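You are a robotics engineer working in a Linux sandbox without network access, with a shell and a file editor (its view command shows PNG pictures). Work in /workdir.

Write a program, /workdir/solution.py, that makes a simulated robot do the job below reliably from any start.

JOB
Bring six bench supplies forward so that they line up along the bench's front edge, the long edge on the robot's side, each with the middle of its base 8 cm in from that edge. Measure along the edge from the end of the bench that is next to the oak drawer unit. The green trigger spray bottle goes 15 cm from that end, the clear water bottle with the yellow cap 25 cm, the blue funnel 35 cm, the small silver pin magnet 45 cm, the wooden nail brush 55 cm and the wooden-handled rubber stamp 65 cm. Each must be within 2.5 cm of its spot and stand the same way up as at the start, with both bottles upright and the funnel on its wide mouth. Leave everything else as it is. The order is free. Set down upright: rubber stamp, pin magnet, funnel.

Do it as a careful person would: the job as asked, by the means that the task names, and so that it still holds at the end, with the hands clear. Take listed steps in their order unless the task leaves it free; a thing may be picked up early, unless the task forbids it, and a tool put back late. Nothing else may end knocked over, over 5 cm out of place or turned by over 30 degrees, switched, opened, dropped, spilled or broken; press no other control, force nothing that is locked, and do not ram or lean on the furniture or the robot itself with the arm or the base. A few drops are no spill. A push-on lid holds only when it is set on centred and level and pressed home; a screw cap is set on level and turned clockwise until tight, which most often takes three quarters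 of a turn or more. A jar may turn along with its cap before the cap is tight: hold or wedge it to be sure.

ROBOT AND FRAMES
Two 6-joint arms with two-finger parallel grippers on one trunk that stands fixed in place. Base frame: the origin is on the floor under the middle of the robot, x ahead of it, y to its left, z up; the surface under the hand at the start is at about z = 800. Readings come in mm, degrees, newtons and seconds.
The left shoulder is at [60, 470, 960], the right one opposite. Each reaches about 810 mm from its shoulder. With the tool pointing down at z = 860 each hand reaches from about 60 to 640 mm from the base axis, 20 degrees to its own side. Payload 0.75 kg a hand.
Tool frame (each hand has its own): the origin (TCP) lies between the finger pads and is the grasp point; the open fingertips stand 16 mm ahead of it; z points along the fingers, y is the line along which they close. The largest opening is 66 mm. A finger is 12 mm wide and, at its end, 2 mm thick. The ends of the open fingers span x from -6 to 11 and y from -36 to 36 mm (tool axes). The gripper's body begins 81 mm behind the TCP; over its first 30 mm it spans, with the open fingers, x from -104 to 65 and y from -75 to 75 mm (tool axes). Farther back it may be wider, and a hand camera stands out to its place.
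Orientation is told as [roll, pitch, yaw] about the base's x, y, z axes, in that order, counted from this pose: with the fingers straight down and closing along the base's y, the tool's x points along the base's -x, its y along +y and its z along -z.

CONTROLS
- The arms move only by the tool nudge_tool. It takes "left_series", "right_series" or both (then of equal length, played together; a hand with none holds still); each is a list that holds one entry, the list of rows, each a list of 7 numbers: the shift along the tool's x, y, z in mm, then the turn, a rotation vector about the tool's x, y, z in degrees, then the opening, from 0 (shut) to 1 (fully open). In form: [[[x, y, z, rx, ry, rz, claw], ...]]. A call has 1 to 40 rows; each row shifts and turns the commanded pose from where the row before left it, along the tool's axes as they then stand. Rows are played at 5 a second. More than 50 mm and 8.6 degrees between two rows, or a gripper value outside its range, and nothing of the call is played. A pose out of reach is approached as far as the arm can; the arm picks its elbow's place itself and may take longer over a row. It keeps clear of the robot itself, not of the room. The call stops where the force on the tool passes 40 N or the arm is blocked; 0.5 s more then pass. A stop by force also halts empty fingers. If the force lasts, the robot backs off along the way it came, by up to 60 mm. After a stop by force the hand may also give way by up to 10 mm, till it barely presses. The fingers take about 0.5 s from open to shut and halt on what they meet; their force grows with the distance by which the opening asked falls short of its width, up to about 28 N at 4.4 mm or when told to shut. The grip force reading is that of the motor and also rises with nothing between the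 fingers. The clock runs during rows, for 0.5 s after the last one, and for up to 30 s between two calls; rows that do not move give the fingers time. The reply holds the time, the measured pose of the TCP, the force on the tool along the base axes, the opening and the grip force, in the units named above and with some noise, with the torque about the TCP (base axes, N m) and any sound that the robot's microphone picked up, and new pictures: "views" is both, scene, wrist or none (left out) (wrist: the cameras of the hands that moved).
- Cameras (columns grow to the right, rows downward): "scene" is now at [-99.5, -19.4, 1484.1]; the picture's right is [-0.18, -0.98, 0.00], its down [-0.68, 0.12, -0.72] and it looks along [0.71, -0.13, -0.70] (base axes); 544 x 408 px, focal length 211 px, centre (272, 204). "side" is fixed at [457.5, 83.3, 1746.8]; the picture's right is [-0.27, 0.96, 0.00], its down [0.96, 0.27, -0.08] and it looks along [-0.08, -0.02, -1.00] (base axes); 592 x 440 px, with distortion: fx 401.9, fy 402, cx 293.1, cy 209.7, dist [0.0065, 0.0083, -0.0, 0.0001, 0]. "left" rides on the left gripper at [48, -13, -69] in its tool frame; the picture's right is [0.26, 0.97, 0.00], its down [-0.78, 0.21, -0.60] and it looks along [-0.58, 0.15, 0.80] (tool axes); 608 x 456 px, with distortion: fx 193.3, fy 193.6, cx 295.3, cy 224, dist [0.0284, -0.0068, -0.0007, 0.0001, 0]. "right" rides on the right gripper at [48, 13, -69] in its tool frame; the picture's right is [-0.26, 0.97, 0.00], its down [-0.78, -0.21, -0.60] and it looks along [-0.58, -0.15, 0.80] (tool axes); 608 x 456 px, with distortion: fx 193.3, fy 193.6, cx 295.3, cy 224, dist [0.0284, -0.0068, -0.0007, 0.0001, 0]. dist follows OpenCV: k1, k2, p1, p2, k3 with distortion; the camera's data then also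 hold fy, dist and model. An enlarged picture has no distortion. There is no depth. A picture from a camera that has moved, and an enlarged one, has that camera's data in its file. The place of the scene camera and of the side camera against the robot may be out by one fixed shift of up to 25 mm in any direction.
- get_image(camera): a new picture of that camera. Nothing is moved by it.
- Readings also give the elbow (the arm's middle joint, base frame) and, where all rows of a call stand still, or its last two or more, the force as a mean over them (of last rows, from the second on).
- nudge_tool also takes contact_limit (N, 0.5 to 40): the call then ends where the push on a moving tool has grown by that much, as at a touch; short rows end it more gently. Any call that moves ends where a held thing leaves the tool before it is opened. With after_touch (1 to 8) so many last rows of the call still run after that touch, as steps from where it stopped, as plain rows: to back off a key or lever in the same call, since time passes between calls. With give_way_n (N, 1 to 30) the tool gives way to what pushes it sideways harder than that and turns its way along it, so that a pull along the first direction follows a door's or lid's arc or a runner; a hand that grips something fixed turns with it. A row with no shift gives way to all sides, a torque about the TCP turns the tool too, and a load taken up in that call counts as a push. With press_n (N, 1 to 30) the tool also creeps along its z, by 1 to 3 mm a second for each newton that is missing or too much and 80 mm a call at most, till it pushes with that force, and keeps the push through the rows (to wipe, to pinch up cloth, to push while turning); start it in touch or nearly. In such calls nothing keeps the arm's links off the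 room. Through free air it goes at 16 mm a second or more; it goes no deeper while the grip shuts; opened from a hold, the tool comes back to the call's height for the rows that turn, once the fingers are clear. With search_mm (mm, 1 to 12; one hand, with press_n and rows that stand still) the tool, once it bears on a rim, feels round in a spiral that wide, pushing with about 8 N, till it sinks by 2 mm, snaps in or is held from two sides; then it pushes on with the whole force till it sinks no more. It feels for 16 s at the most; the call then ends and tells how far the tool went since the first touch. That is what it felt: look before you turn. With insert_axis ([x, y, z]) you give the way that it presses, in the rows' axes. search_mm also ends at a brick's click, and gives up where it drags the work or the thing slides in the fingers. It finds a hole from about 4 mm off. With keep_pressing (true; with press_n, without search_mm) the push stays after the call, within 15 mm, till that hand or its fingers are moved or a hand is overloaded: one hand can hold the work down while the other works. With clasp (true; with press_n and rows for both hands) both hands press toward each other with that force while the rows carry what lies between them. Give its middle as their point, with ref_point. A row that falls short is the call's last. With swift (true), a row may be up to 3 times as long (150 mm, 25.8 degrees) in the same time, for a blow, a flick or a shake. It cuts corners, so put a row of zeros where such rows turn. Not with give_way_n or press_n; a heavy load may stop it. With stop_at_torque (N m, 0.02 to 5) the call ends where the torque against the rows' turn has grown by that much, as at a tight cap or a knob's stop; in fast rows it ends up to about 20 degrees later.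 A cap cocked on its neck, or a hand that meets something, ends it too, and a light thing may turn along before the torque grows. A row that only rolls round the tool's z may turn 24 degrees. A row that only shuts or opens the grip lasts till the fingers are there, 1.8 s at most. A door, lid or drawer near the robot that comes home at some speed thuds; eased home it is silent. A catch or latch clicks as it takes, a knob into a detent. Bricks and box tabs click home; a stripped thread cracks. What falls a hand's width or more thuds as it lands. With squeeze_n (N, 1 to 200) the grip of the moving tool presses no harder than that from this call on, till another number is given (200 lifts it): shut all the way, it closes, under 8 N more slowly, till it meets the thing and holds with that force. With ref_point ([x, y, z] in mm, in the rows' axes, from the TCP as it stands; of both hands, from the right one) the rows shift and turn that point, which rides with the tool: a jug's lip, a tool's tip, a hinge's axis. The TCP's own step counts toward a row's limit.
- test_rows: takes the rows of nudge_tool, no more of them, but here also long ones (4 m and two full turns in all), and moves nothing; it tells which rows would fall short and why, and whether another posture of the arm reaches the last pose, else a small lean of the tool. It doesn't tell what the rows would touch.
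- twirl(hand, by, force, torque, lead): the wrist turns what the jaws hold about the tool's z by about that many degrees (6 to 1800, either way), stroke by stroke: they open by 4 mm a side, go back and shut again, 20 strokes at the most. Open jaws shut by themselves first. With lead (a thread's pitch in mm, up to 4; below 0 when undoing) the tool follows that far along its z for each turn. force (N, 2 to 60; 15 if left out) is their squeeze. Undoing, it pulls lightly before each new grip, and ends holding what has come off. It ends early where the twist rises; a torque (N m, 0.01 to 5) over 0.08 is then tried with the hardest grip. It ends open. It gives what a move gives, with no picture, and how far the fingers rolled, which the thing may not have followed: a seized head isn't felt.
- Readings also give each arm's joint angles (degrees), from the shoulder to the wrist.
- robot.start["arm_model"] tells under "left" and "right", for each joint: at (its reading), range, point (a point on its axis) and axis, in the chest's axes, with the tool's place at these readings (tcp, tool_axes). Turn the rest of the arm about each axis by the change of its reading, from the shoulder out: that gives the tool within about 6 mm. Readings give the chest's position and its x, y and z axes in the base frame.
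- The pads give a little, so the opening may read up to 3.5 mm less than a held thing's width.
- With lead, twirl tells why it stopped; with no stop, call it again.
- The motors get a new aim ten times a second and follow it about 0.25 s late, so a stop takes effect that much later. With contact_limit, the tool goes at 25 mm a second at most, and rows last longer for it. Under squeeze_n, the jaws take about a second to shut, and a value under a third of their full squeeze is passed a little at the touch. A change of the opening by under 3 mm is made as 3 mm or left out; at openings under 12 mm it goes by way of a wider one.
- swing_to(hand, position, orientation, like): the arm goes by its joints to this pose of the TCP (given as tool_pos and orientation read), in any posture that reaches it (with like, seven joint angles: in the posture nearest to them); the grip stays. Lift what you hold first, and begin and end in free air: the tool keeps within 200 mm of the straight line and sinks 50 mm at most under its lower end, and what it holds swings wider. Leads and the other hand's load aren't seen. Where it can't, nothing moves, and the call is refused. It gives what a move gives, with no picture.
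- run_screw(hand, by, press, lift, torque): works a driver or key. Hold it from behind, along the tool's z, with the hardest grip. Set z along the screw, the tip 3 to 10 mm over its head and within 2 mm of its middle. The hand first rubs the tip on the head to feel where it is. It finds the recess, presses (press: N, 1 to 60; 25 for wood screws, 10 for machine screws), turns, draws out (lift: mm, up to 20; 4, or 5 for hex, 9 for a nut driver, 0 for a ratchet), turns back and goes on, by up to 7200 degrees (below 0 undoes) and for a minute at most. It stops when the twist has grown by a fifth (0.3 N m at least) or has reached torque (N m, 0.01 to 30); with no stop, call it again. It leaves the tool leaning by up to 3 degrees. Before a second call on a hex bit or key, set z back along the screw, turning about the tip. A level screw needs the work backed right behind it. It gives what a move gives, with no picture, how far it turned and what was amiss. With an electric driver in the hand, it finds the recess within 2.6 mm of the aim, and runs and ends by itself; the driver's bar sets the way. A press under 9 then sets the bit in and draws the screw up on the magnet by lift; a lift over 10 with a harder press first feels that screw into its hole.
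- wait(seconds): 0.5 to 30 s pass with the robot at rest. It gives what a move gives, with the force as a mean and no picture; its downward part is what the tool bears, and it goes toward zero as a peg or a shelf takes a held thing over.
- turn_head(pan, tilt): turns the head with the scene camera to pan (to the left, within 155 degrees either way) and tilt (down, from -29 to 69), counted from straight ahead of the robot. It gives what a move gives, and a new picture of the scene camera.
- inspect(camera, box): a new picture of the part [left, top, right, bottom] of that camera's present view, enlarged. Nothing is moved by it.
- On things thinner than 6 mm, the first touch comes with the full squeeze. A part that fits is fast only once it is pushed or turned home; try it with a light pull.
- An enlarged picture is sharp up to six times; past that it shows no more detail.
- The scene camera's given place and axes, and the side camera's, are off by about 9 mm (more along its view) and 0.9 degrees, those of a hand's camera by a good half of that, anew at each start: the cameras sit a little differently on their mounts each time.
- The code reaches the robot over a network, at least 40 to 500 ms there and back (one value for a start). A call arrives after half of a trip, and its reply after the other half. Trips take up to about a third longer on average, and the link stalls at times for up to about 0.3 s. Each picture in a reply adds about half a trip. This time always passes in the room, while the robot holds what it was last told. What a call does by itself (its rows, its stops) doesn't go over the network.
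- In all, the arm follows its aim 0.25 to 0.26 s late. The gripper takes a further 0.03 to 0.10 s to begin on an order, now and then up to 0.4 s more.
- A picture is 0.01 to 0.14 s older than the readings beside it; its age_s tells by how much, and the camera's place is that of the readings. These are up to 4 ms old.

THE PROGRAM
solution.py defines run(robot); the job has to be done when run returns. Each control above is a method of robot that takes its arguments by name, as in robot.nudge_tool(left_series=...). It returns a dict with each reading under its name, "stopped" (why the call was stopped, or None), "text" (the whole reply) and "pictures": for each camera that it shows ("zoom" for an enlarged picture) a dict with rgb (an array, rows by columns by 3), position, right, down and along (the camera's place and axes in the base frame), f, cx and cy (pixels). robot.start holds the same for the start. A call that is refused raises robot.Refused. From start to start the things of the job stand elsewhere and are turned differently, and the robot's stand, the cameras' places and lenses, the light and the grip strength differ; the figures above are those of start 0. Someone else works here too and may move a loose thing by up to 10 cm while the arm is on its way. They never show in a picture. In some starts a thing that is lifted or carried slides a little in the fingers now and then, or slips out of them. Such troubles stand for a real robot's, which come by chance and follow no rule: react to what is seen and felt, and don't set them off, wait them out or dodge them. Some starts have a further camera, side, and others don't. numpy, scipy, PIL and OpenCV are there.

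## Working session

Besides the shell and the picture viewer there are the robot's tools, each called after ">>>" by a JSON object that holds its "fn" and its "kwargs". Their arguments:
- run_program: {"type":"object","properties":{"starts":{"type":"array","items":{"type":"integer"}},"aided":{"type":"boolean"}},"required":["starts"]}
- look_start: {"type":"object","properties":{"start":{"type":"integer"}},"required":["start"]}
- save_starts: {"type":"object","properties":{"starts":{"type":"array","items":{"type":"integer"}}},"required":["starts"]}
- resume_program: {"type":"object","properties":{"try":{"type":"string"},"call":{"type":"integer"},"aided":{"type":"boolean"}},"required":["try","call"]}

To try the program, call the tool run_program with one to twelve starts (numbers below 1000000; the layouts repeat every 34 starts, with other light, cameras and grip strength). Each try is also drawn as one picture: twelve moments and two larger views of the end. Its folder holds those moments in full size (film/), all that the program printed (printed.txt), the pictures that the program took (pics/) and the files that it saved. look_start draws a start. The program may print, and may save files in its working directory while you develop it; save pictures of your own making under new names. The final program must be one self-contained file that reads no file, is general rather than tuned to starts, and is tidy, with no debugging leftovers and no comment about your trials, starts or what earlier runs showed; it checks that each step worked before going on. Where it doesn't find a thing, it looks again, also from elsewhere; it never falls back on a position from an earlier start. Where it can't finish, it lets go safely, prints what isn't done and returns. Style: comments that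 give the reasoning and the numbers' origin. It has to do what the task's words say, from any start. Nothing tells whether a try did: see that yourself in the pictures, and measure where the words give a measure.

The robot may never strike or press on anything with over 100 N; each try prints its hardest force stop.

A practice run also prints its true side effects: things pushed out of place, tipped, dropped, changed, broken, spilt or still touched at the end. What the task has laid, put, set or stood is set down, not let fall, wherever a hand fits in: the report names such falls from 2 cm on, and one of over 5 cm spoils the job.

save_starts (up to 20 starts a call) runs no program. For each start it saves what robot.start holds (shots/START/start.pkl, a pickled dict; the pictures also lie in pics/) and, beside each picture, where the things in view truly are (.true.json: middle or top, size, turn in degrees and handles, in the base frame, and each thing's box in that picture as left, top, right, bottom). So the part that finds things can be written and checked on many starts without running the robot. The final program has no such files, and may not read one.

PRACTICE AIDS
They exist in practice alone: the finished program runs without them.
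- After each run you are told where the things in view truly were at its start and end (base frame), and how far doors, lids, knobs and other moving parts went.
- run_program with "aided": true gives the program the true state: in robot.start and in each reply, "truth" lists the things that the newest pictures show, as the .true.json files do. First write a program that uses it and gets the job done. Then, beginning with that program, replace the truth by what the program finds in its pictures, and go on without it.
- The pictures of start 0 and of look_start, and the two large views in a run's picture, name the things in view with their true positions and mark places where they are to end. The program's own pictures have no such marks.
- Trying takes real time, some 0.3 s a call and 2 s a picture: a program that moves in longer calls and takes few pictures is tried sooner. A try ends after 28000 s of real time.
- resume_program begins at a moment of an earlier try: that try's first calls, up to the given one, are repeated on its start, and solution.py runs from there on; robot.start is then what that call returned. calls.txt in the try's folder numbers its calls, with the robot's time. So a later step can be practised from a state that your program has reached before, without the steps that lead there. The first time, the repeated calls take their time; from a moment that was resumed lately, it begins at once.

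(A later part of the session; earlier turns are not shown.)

```bash
cd /workdir && ls && wc -l src/*.py && cat src/p2.py
```

```text
build.py
ch1.py
ch2.py
ch3.py
ch4.py
ch5.py
dv.py
e1.py
e2.py
ed.py
ev.sh
exp_head.py
kin.py
lg.py
lib.py
mkexp.py
mos.py
mv.py
mvs.sh
o1.txt
o2.txt
par.json
pics
runs
shots
shp.py
sm.sh
solution.py
src
src_012
st.sh
start0
t1.py
t10.py
t11.py
t12.py
t13.py
t14.py
t15.py
t16.py
t17.py
t18.py
t19.py
t2.py
t20.py
t21.py
t22.py
t23.py
t24.py
t25.py
t26.py
t27.py
t28.py
t3.py
t4.py
t5.py
t6.py
t7.py
t8.py
t9.py
tbl.py
v
vis0.py
vis1.py
   76 src/dev.py
  218 src/p0.py
  403 src/p1.py
  285 src/p2.py
  304 src/p3.py
  288 src/p4.py
 1574 total


# ------------------------------------------------------------------ the arms
# A pose of a hand is (x, y, z, heading, tilt) in the map: the fingers lean forward from straight
# down by the tilt, toward the heading, and always close along a level line.

# The links, as the robot's arm model gives them; the upper arm is cranked by 60 mm.
UPPER, CRANK, FORE, HAND = np.hypot(300, 60), np.degrees(np.arctan2(60, 300)), 300.0, 200.0
FULL_OPENING = 66.0
BACKWARD, FORWARD, STILL = range(3)     # how a joint has last turned


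def axes_of(poses):
    return about(2, poses[..., 3]) @ about(1, 180 - poses[..., 4])


def polar(shoulder, poses):
    """Poses as the arm has them: the wrist's bearing and reach, z, the heading from that bearing, the tilt."""
    x, y = np.moveaxis((poses[..., :3] - HAND * axes_of(poses)[..., 2] - shoulder)[..., :2], -1, 0)
    bearing = np.degrees(np.arctan2(y, x))
    return np.stack([bearing, np.hypot(x, y), poses[..., 2], poses[..., 3] - bearing, poses[..., 4]], -1)


def from_polar(shoulder, places):
    poses = places + places[..., :1] * np.eye(5)[3]
    poses[..., :2] = (shoulder + about(2, places[..., 0])[..., 0] * places[..., 1:2] + HAND * axes_of(poses)[..., 2])[..., :2]
    return poses


def chain(shoulder, q):
    """The tool's place and axes at joint angles q, and a point and the axis of each joint."""
    q = np.moveaxis(q, -1, 0)
    swing = about(2, q[0])
    elbow = shoulder + UPPER * (swing @ about(1, q[1] + CRANK))[..., 2]
    fore = swing @ about(1, q[1] + q[2])
    wrist = elbow + FORE * fore[..., 2]
    rolled = fore @ about(2, q[3])
    R = rolled @ about(1, q[4]) @ about(2, q[5])
    points = np.stack(np.broadcast_arrays(shoulder, shoulder, elbow, wrist, wrist, wrist), -2)
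    axes = np.stack([swing[..., 2], swing[..., 1], swing[..., 1], fore[..., 2], rolled[..., 1], R[..., 2]], -2)
    return wrist + HAND * R[..., 2], R, points, axes


def joints_for(shoulder, p, R):
    """The joint angles (elbow up) for poses of the tool, and the wrist's way from the shoulder."""
    wrist = p - HAND * R[..., 2] - shoulder
    stretch = np.linalg.norm(wrist, axis=-1)
    d = np.clip(stretch, 50, UPPER + FORE - 1)
    swing = np.degrees(np.arctan2(wrist[..., 1], wrist[..., 0]))
    line = np.degrees(np.arccos(wrist[..., 2] / stretch))
    upper = line - np.degrees(np.arccos((UPPER ** 2 + d ** 2 - FORE ** 2) / (2 * UPPER * d))) - CRANK
    fore = line + np.degrees(np.arccos((FORE ** 2 + d ** 2 - UPPER ** 2) / (2 * FORE * d)))
    M = flip(about(2, swing) @ about(1, fore)) @ R
    hand = np.degrees([np.arctan2(M[..., 1, 2], M[..., 0, 2]), np.arccos(np.clip(M[..., 2, 2], -1, 1)),
                       np.arctan2(M[..., 2, 1], -M[..., 2, 0])])
    return np.stack([swing, upper, fore - upper, *hand], -1), stretch


class Misreading:
    """A Kalman filter for how far a hand truly lies from where its motors are read.

    Its state is an offset of each joint, of the tool on its wrist and of the map against the
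    base, and a rest that belongs to the posture of the last look and fades away from it.  The
    deviations follow the robot's description: some millimetres, and 2 to 6 degrees.
    """

    REST = spread(3, 0.7)

    def __init__(self, shoulder):
        self.shoulder, self.last, self.state = shoulder, np.zeros(6), np.zeros(24)
        self.covariance = block_diag(np.eye(6) * np.radians(1.5) ** 2, spread(3, 3), spread(12, 0.7), self.REST)

    def likeness(self, q):
        return np.exp(-np.linalg.norm(q - self.last, axis=-1) / 80)

    def effects(self, q):
        """The shift and turn of the tool for each entry of the state."""
        p, R, points, axes = chain(self.shoulder, q)
        H = np.zeros(p.shape[:-1] + (6, 24))
        H[..., :3, :6], H[..., 3:, :6] = flip(np.cross(axes, p[..., None, :] - points)), flip(axes)
        H[..., :3, 6:9] = H[..., 3:, 9:12] = R
        H[..., 12:18] = np.eye(6)
        H[..., :3, 15:18] = flip(np.cross(np.eye(3), p[..., None, :] - [450, 0, TOP]))
        H[..., 18:] = np.eye(6) * self.likeness(q)[..., None, None]
        return H

    def error(self, q):
        e = self.effects(q) @ self.state
        return e[..., :3], turn(e[..., 3:])

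    def come_to(self, q):
        """Moves the rest to the posture q; returns the covariance of the tool's pose there."""
        kept = self.likeness(q)
        fade = np.r_[np.ones(18), np.full(6, kept)]
        self.last, self.state = q, self.state * fade
        self.covariance = self.covariance * np.outer(fade, fade)
        self.covariance[18:, 18:] += (1 - kept ** 2) * self.REST + spread(0.7, 0.15)
        H = self.effects(q)
        return H @ self.covariance @ H.T

    def learn(self, correction, remaining):
        """Takes in a fit that began with the covariance from come_to."""
        H = self.effects(self.last)
        before = H @ self.covariance @ H.T
        gain = self.covariance @ H.T @ np.linalg.inv(before)
        self.state = self.state + gain @ correction
        self.covariance = self.covariance - gain @ (before - remaining) @ gain.T


class Arm:
    """Moves one hand to poses of the map, in spite of soft joints and misread poses."""

    def __init__(self, robot, side):
        self.robot, self.side, self.outward = robot, side, 1 if side == "left" else -1
        self.shoulder = np.array([60.0, 470.0 * self.outward, 960.0])
        self.misreading = Misreading(self.shoulder)
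        self.read(robot.start)
        self.sense, self.more_lag = np.full(6, BACKWARD), np.zeros((3, 6))
        # At the start, shoulder and elbow hang about 0.3 degrees below their command.
        self.command = Body(*chain(self.shoulder, self.q - [0, 0.3, 0.3, 0, 0, 0])[:2])
        self.opening = FULL_OPENING
        self.lifts_to = 520.0       # the wrist's reach up to which the shoulder can raise a bottle
        self.pose = np.r_[self.as_read(robot.start).p, 0, 0]
        self.mount = self.as_read(robot.start).own_axes(camera_of(robot.start["pictures"][side]))
        # Out here the arm hides nothing from the head, and its camera faces the wall.
        self.rest = np.array([430, 440 * self.outward, 1180, -8 * self.outward, 58.0])
        self.held = None        # the thing in the fingers, in the tool's axes
        self.gripped = None     # the same as the fingers closed on it, and as far as it has slid since

    def as_read(self, reply):
        R = Rotation.from_euler("xyz", reply[self.side + "_orientation"], degrees=True).as_matrix()
        return Body(reply[self.side + "_tool_pos"], R * [-1, 1, -1])

    def read(self, reply):
        tool = self.as_read(reply)
        (self.q, self.stretch), self.width = joints_for(self.shoulder, tool.p, tool.R), reply[self.side + "_width"]

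    @property
    def tool(self):
        """Where the tool is believed to be."""
        p, R = chain(self.shoulder, self.q)[:2]
        shift, twist = self.misreading.error(self.q)
        return Body(p + shift, twist @ R)

    def true_pose(self):
        tool = self.tool
        heading = np.degrees(np.arctan2(-tool.R[0, 1], tool.R[1, 1]))
        forward = about(2, heading)[:, 0] @ tool.R[:, 2]
        return np.r_[tool.p, self.pose[3] + wrap(heading - self.pose[3]), np.degrees(np.arctan2(forward, -tool.R[2, 2]))]

    def joints(self, poses, rounds=3):
        """The readings at which the tool truly has these poses, and the wrist's stretch."""
        p, R = poses[..., :3], axes_of(poses)
        q, stretch = joints_for(self.shoulder, p, R)
        for _ in range(rounds):
            shift, twist = self.misreading.error(q)
            q, stretch = joints_for(self.shoulder, p - shift, flip(twist) @ R)
        return q, stretch

    def play(self, rows, views="none", **options):
        """Plays rows of shifts and turns; raises Trouble if they are cut short."""
        for first in range(0, len(rows), 40):
            series = [[*map(float, row), self.opening / FULL_OPENING] for row in rows[first:first + 40]]
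            reply = self.robot.nudge_tool(**{self.side + "_series": [series]}, views=views, **options)
            self.read(reply)
            if reply["stopped"] or "out of reach" in reply["text"]:
                self.command = self.as_read(reply)      # the robot goes on from where it has got to
                raise Stopped(f"the {self.side} arm stopped ({(reply['stopped'] or 'out of reach')[:90]})")
        return reply

    def reach(self, q):
        """How far the wrist is out from the shoulder, seen from above."""
        return np.linalg.norm((chain(self.shoulder, q)[2][3] - self.shoulder)[:2])

    @property
    def laden(self):
        return self.held is not None and self.held.kind.heavy

    def lag(self, q):
        """Reading less command of each joint, in degrees, after it has turned as self.sense tells.

        Friction stops a joint short and the weight pulls it down, the shoulder the more the
        farther the arm reaches out.  The numbers are this arm's usual ones, backward and forward;
        a joint that is to stand still is commanded halfway between.
        """
        reach, load = self.reach(q) / 500, float(self.laden)
        backward = np.array([0.15, 2.5 * reach + 0.6 * load, 0.6 + 0.25 * load, 0.1, 0.4, 0.2])
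        forward = np.array([-0.05, 0.6 * reach - 0.65, -0.2 + 0.25 * load, -0.1, 0.0, -0.1])
        return (np.array([backward, forward, (backward + forward) / 2]) + self.more_lag)[self.sense, np.arange(6)]

    def spare_shoulder(self, path):
        """The same heights without raising the shoulder, where that takes the hand only a little farther out.

        Far out, a shoulder that bears a bottle sticks, and its effort reads as a push on the tool
        that stops the robot.  With the forearm about level, the elbow's lever is its length.
        """
        spared = np.maximum.accumulate(np.maximum(path[:, 1], self.q[1])) - path[:, 1]
        reach = self.reach(self.q)
        if not self.laden or reach < self.lifts_to or spared.max() > 4:      # 4 degrees are 13 mm
            return path
        R = chain(self.shoulder, path)[1]
        wrist = chain(self.shoulder, path + np.outer(spared, [0, 1, -reach / FORE, 0, 0, 0]))[2][:, 3]
        return joints_for(self.shoulder, wrist + HAND * R[..., 2], R)[0]

    def drive(self, path, learn=True):
        """Runs through joint readings, one a row, with each joint's command ahead by its lag.

        Returns False if friction has stopped the arm: when it is nearly straight, the joints have
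        so little lever along it that their friction alone can read as the robot's limit of 40 N.
        """
        self.more_lag *= np.exp(-abs(path[-1] - self.q).max() / 30)    # it was learned for this posture
        path = self.spare_shoulder(path)
        self.sense[1] = STILL       # only the shoulder has friction enough to stand safely within it
        rows = []
        for before, q in zip([self.q, *path], path):
            self.sense = np.where(abs(q - before) > 0.01, np.where(q > before, FORWARD, BACKWARD), self.sense)
            command = Body(*chain(self.shoulder, q - self.lag(q))[:2])
            step, self.command = self.command.own_axes(command), command
            twist = vector_of(step.R)
            n = 1 + int(max(np.linalg.norm(step.p) / 48, np.degrees(np.linalg.norm(twist)) / 8.3))
            rows += [[*(step.p @ turn(twist * k / n) / n), *np.degrees(twist / n)] for k in range(n)]
        try:
            self.play(rows + [np.zeros(6)])
        except Stopped as stop:
            if self.stretch < 500 or "force" not in str(stop):
                raise
            if self.laden:
                self.lifts_to = min(self.lifts_to, self.reach(self.q) - 10)
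            return False
        if learn:
            self.more_lag[self.sense, np.arange(6)] += self.q - path[-1]
            self.more_lag = self.more_lag.clip(-2, 2)
        return True

    def timed(self, poses, pace):
        """Joint readings along poses, at most pace mm a row, with a gentle start and end."""
        q = self.joints(poses)[0]
        q += np.linspace(1, 0, len(q))[:, None] * (self.q - q[0])
        rows = np.maximum(np.linalg.norm(np.diff(poses[:, :3], axis=0), axis=1) / pace,
                          abs(np.diff(q, axis=0) * [1, 1.5, 1.5, 1, 1, 1]).max(1) / (1.5 + pace / 7))
        clock = np.r_[0, np.cumsum(rows + 1e-6)]
        speed = np.r_[0.3, 0.7, np.ones(max(int(clock[-1]) - 1, 0)), 0.7, 0.3]
        ticks = np.cumsum(speed) / speed.sum() * clock[-1]
        return np.array([np.interp(ticks, clock, joint) for joint in q.T]).T

    def follow(self, poses, pace, learn=True):
        """Goes through poses; where friction has stopped it, it goes on from there."""
        self.pose = poses[-1].copy()
        for _ in range(3):
            if self.drive(self.timed(poses, pace), learn):
                return
            poses = poses[np.linalg.norm(poses[:-1, :3] - self.tool.p, axis=1).argmin():]
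        raise Trouble(f"the {self.side} arm is stopped again and again")

    def go(self, pose, pace, learn=True):
        self.follow(np.linspace(self.pose, pose, 12), pace, learn)

    def miss(self):
        return np.linalg.norm(self.tool.p - self.pose[:3])

    def settle(self, within):
        """Nudges the joints that friction has left short till the tool is that near its pose."""
        for _ in range(5):
            gap = self.joints(self.pose)[0] - self.q
            if self.miss() < within and abs(gap[3:]).max() < 2:
                break
            levers = np.radians([550, 550, 450, 150, 200, 60])     # mm at the tool for a degree
            gap[abs(gap) * levers < within / 2.5] = 0
            if not self.drive(self.q + np.outer([0.5, 1], gap)):
                break

    def open_to(self, opening, **options):
        self.opening = opening
        self.play([np.zeros(6)] * 3, **options)

    def picture(self):
        return self.play([np.zeros(6)], "wrist")["pictures"][self.side]

    def find_mount(self):
        """Corrects the camera's place on the hand by where it sees the fingers, open and shut."""
        scenes = []
        for opening in (0.0, FULL_OPENING / 2, FULL_OPENING):
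            self.open_to(opening)
            scenes.append((View(self.picture(), self.mount), fingers(self.width)))
        fit(scenes, {self.mount: spread(4, 0.6)}, (30, 24, 18, 13, 9, 6, 4, 3, 3))
```

```bash
cd /workdir && cat src/p4.py
```

```text
# ------------------------------------------------------------------ the job

# Corners of the room in which the arms can work, with the height of a bottle at its far side.
WORKROOM = np.array([(190, -440, TOP), (190, 520, TOP), (780, 560, TOP), (780, -420, TOP),
                     (720, -330, TOP + 230), (720, 150, TOP + 230)])
# Poses of the left hand, above the bottles, from which its camera overlooks the bench.
OUTLOOKS = np.array([(400, 210, 1105, -30, 25), (540, 380, 1105, -35, 35), (430, 40, 1105, -20, 35)], float)
GOOD_ENOUGH = 15.0      # from the aimed spot: 25 allowed, less 6 given way, less the map's error
MOST_MOVES, MOST_FAILURES = 25, 6       # in all, and for one thing


class Job:
    def __init__(self, robot):
        self.robot = robot
        self.arms = [Arm(robot, "left"), Arm(robot, "right")]
        self.bench, self.things, self.bare, self.clutter = None, {}, {}, np.zeros((1, 3))
        self.failures = {kind: [] for kind in KINDS}        # the grips of moves that were given up
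        self.plain = None       # the head camera's whole view, at the place that the robot tells
        self.head = None        # that camera in the map

    # -------------------------------------------------------------- the head's map

    def bodies(self, *without):
        return [self.bench] + [thing for thing in self.things.values() if thing not in without]

    def enlarged(self, camera, plain, points, zoom):
        """One picture of points that a plain view shows, from tiles that overlap a little."""
        pixels = plain.project(points)[0].clip(0, plain.size)
        tile, low = plain.size // zoom, pixels.min(0)
        counts = np.ceil((pixels.max(0) - low - 4) / (tile - 4)).clip(1).astype(int)
        low = np.minimum(low, plain.size - 4 - counts * (tile - 4)).clip(0).astype(int)
        corners = [low + (tile - 4) * step for step in np.ndindex(*counts)]
        return stitch([self.robot.inspect(camera=camera, box=[*corner.tolist(), *(corner + tile).tolist()])["pictures"]["zoom"]
                       for corner in corners])

    def head_view(self, zoom):
        return View(self.enlarged("scene", self.plain, WORKROOM, zoom), self.head)

    def first_survey(self):
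        """Finds the bench; the known sizes of the things then correct the head camera's place."""
        for pan in (5, -15, 25):
            picture = self.robot.turn_head(pan=pan, tilt=48)["pictures"]["scene"]
            self.plain, self.head = View(picture, camera_of(picture)), camera_of(picture)
            view = self.head_view(4)
            self.bench = find_bench(view)
            if self.bench and agreement(view, [self.bench], self.bench)[0] > 0.4:
                break
        else:
            raise Trouble("the bench's corner by the drawer unit was not found")
        for _ in range(2):      # what a misplaced camera has let slip is found the second time
            self.things = find_things(view, self.bench, KINDS, [])
            loose = {body: spread([30, 30, 0], [0, 0, 20]) for body in self.bodies()}
            fit([(view, self.bodies())], {self.head: spread(15, 0.7), **loose}, (8, 6, 4, 3, 3),
                expected={self.head: camera_of(picture)})
        self.survey(view)

    def search(self, view, kinds):
        known = [thing for kind, thing in self.things.items() if kind not in kinds]
        self.things.update(find_things(view, self.bench, kinds, known))

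    def survey(self, view=None):
        """Brings the map up to date, with both arms at rest."""
        view = view or self.head_view(4)
        doubtful = [kind for kind in KINDS if kind not in self.things]
        for kind, thing in list(self.things.items()):
            seen, earned = refit(view, self.bodies(thing), thing, 14, spread([6, 6, 0], [0, 0, 10]))
            if earned > 0.45:
                self.things[kind] = seen
                continue
            doubtful.append(kind)
            if filling(view, self.bodies(), thing)[1] > 0.5:       # gone, not merely hidden
                del self.things[kind]
        self.search(view, [kind for kind in KINDS if kind in doubtful])
        self.bare = {kind: filling(view, self.bodies(), thing)[1] for kind, thing in self.things.items()}
        self.clutter = find_clutter(view, self.bench, self.bodies()[1:])

    def check_still(self):
        """Raises Trouble if bare bench shows where a thing stood.  An arm can only hide it."""
        view = self.head_view(2)
        for kind, thing in self.things.items():
            if filling(view, self.bodies(), thing)[1] > self.bare.get(kind, 1) + 0.4:
                raise Trouble(f"the {kind.name} has been moved")

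    # -------------------------------------------------------------- the hands' cameras

    def find_held(self, arm, picture, riders):
        """Finds how the thing sits in the fingers: first whether it has slid down, then finely."""
        self.check_grip(arm)
        tool = arm.tool
        arm.held = arm.gripped.copy()
        arm.held.p -= UP @ tool.R * sunk(View(picture, tool, arm.mount, riders), self.bodies(), tool.carry(arm.held))
        arm.gripped = arm.held.copy()
        view = View(picture, arm.mount, riders=[arm.mount.own_axes(rider) for rider in riders])
        fit([(view, [arm.held])], {arm.held: spread([3, 1, 3], [1.5, 4, 3])}, (12, 8, 5, 3))

    def look(self, arm, target=None, first=False):
        """Finds the hand in the map, and with it the target or the thing held.  Returns the view."""
        picture = arm.picture()
        riders = fingers(arm.width)
        if arm.held:
            self.find_held(arm, picture, riders)
            riders.append(arm.held)
        doubt = arm.misreading.come_to(arm.q)
        believed, bodies = arm.tool, [body.copy() for body in self.bodies(target)] + ([target] if target else [])
        view = View(picture, arm.tool, arm.mount, riders)
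        tool, camera = view.carrier, view.camera
        # At the first look the picture may be shifted and rolled by up to three deviations.
        trials = []
        for roll in np.arange(-9, 10, 3) if first else (0,):
            twist = turn(camera.R[:, 2] * np.radians(roll))
            tool.p, tool.R = camera.p + twist @ (believed.p - camera.p), twist @ believed.R
            trials.append((*best_shift(view, outline(view, bodies), 45 if first else 18), tool.p, tool.R))
        shift, _, tool.p, tool.R = max(trials, key=lambda trial: trial[1])
        loose = {body: spread([3, 3, 0], [0, 0, 4]) for body in bodies[1:]}
        remaining = fit([(view, bodies)], {tool: doubt, **loose}, (14, 10, 7, 5, 3, 3), shift, {tool: believed})
        if target:
            # Someone may have pushed it a little; it is followed if it clearly fits better there.
            earned = credit(view, bodies[:-1], target)
            moved, better = refit(view, bodies[:-1], target, 40, STANDING)
            if better > max(earned + 0.2, 0.5):
                target.p, target.R = moved.p, moved.R
            elif earned < 0.1 or (earned < 0.3 and filling(view, bodies, target)[0] < 0.4):
                raise Trouble(f"the {target.kind.name} is not where it was")
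        arm.misreading.learn(tool.offset_from(believed), remaining[tool])
        return view

    def overlook(self, arm, outlook, first=False):
        """Looks over the bench from above, also for things that the head has not found."""
        arm.go(outlook * [1, arm.outward, 1, arm.outward, 1], 30)
        view = self.look(arm, first=first)
        self.search(view, [kind for kind in KINDS if kind not in self.things])
        arm.go(arm.rest, 30)

    # -------------------------------------------------------------- one move

    def check_grip(self, arm):
        """The pads give by up to 3.5 mm; a grip a little off the planned height adds some more."""
        kind = arm.held.kind
        if not 0.5 * kind.width < arm.width < kind.width + 8:
            raise Trouble(f"the fingers do not hold the {kind.name} as planned ({arm.width:.0f} mm)")

    def take(self, move):
        arm, thing, kind = move.arm, move.thing, move.thing.kind
        arm.open_to(kind.opening)
        descent = max(np.flatnonzero(move.way_in[:, 2] > TOP + 270).max(), 1)
        arm.follow(move.way_in[:descent + 1], 30)
        self.check_still()
        if descent + 1 < len(move.way_in):
            arm.follow(move.way_in[descent:], 20)
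        for distance, within in ((BACK_OFF, 5), (35, 3), (0, 1.5)):
            for _ in range(3):
                arm.go(backed_off(np.r_[thing.p + UP * kind.height, move.grip[3:]], distance), 8)
                arm.settle(within)
                self.look(arm, thing)
                arm.pose = backed_off(np.r_[thing.p + UP * kind.height, move.grip[3:]], distance)
                if arm.miss() < 2 * within + 2:
                    break
            arm.settle(within)
        arm.open_to(0, squeeze_n=kind.squeeze)
        # Closing has centred the thing between the fingers, and turned a flat one into line.
        thing.R = about(2, askew(thing, arm.pose[3])) @ thing.R
        arm.held = arm.tool.own_axes(self.things.pop(kind))
        arm.held.p[1] -= arm.held.place(UP * kind.height)[1]
        arm.gripped = arm.held.copy()
        self.check_grip(arm)

    def bring(self, move):
        arm = move.arm
        arm.go(np.r_[arm.pose[:2], move.way_over[0, 2:]], 8)
        arm.settle(4)
        self.look(arm)
        if (arm.tool.R @ arm.held.place(UP * move.thing.kind.height))[2] < -12:
            raise Trouble(f"the {move.thing.kind.name} has slid in the fingers")
        self.check_still()
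        arm.follow(move.way_over, 18)
        for _ in range(3):
            arm.settle(3)
            self.look(arm)
            # A thing that has swung in the fingers is tilted back, unless that is within the fit's noise.
            swung = np.degrees(np.arcsin(arm.tool.carry(arm.held).R[:, 2] @ about(2, arm.pose[3])[:, 0]))
            arm.pose[4] += swung * (abs(swung) > 4)
            arm.pose[:3] = move.place + UP * CARRY - axes_of(arm.pose) @ arm.held.p
            if arm.miss() < 6 and abs(swung) <= 4:
                break
            arm.go(arm.pose, 8)
        arm.settle(2)
        self.check_grip(arm)

    def set_down(self, arm):
        """Lowers the thing held till the bench takes it over, so that the soft arm stays behind.

        In free air the hand stays within 4 mm of a short step down and 12 mm of a long one.
        """
        level = arm.tool.p[2] - (arm.tool.carry(arm.held).points[:, 2].min() - TOP)
        for above in (8, -4, -7, -10, -13):
            arm.go(np.r_[arm.pose[:2], level + above, arm.pose[3:]], 6 if above > 0 else 3, learn=False)
            behind, arm.pose[2] = arm.tool.p[2] - arm.pose[2], arm.tool.p[2]
            if behind > (12 if above > 0 else 4):
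                break
            if above > 0:
                arm.settle(2)
        if behind > 8:      # it has touched early: take the push back before the fingers open
            arm.drive(arm.q[None], learn=False)

    def let_go(self, arm):
        thing = arm.tool.carry(arm.held)
        self.things[thing.kind] = Body([*thing.p[:2], TOP], about(2, thing.yaw), kind=thing.kind)
        arm.held, arm.opening = None, thing.kind.opening

    def withdraw(self, arm):
        arm.open_to(arm.opening, squeeze_n=200)
        if arm.pose[2] < TOP + 270:
            arm.go(backed_off(arm.pose, BACK_OFF), 10)
        arm.follow(free_route(arm, arm.pose, arm.rest, arm.opening, cloud(self.things.values()))[1], 28)

    def attempt(self, arm, *steps):
        """Does steps till one fails; tells whether all have worked."""
        try:
            for step in steps:
                step()
            return True
        except (Trouble, self.robot.Refused) as trouble:
            print(f"Setback: {trouble}.")
            arm.pose = arm.true_pose()
            return False

    def clear(self, arm):
        """Sets down what the hand holds, wherever that is, and brings the arm to its rest."""
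        if arm.held:
            for _ in range(3):
                if arm.width < 3 or self.attempt(arm, lambda: self.set_down(arm)):
                    break
            self.let_go(arm)
        if not any(self.attempt(arm, lambda: self.withdraw(arm)) for _ in range(3)):
            raise Trouble(f"the {arm.side} arm cannot get back to its rest")

    def carry_out(self, move):
        if not self.attempt(move.arm, lambda: self.take(move), lambda: self.bring(move)):
            self.failures[move.thing.kind].append(move.grip)
        self.clear(move.arm)

    # -------------------------------------------------------------- the whole

    def off_spot(self, thing):
        return np.linalg.norm(thing.p - spot_of(self.bench, thing.kind))

    def unfinished(self):
        return [thing for thing in self.things.values() if self.off_spot(thing) > GOOD_ENOUGH]

    def work(self):
        for arm in self.arms:
            # Up first, above the bottles, and a little toward the shoulder to stay in reach.
            inward = (arm.shoulder - arm.pose[:3])[:2] * 0.04
            arm.go(np.r_[arm.pose[:2] + inward, max(arm.pose[2], TOP + 285), 0, 0], 15)
            arm.go(arm.rest, 30)
            arm.find_mount()
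        self.first_survey()
        for arm in self.arms:
            self.overlook(arm, OUTLOOKS[0], first=True)
        outlooks = [(arm, outlook) for outlook in OUTLOOKS[::-1] for arm in self.arms]
        for _ in range(MOST_MOVES):
            wanted = [thing for thing in self.unfinished() if len(self.failures[thing.kind]) < MOST_FAILURES]
            move = Planner(self.arms, self.bench, list(self.things.values()), wanted, self.clutter, self.failures).next_move()
            if move:
                self.carry_out(move)
                self.survey()
            elif len(self.things) < len(KINDS) and outlooks:
                self.overlook(*outlooks.pop(0))
            else:
                break

    def report(self):
        for kind in KINDS:
            if kind not in self.things:
                print(f"Not done: the {kind.name} was not found standing on the bench.")
            elif self.things[kind] in self.unfinished():
                print(f"Not done: the {kind.name} is {self.off_spot(self.things[kind]):.0f} mm from its spot.")


def run(robot):
    job = Job(robot)
    try:
        job.work()
    except (Trouble, robot.Refused) as trouble:
        print(f"Stopped: {trouble}.")
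    job.report()
```

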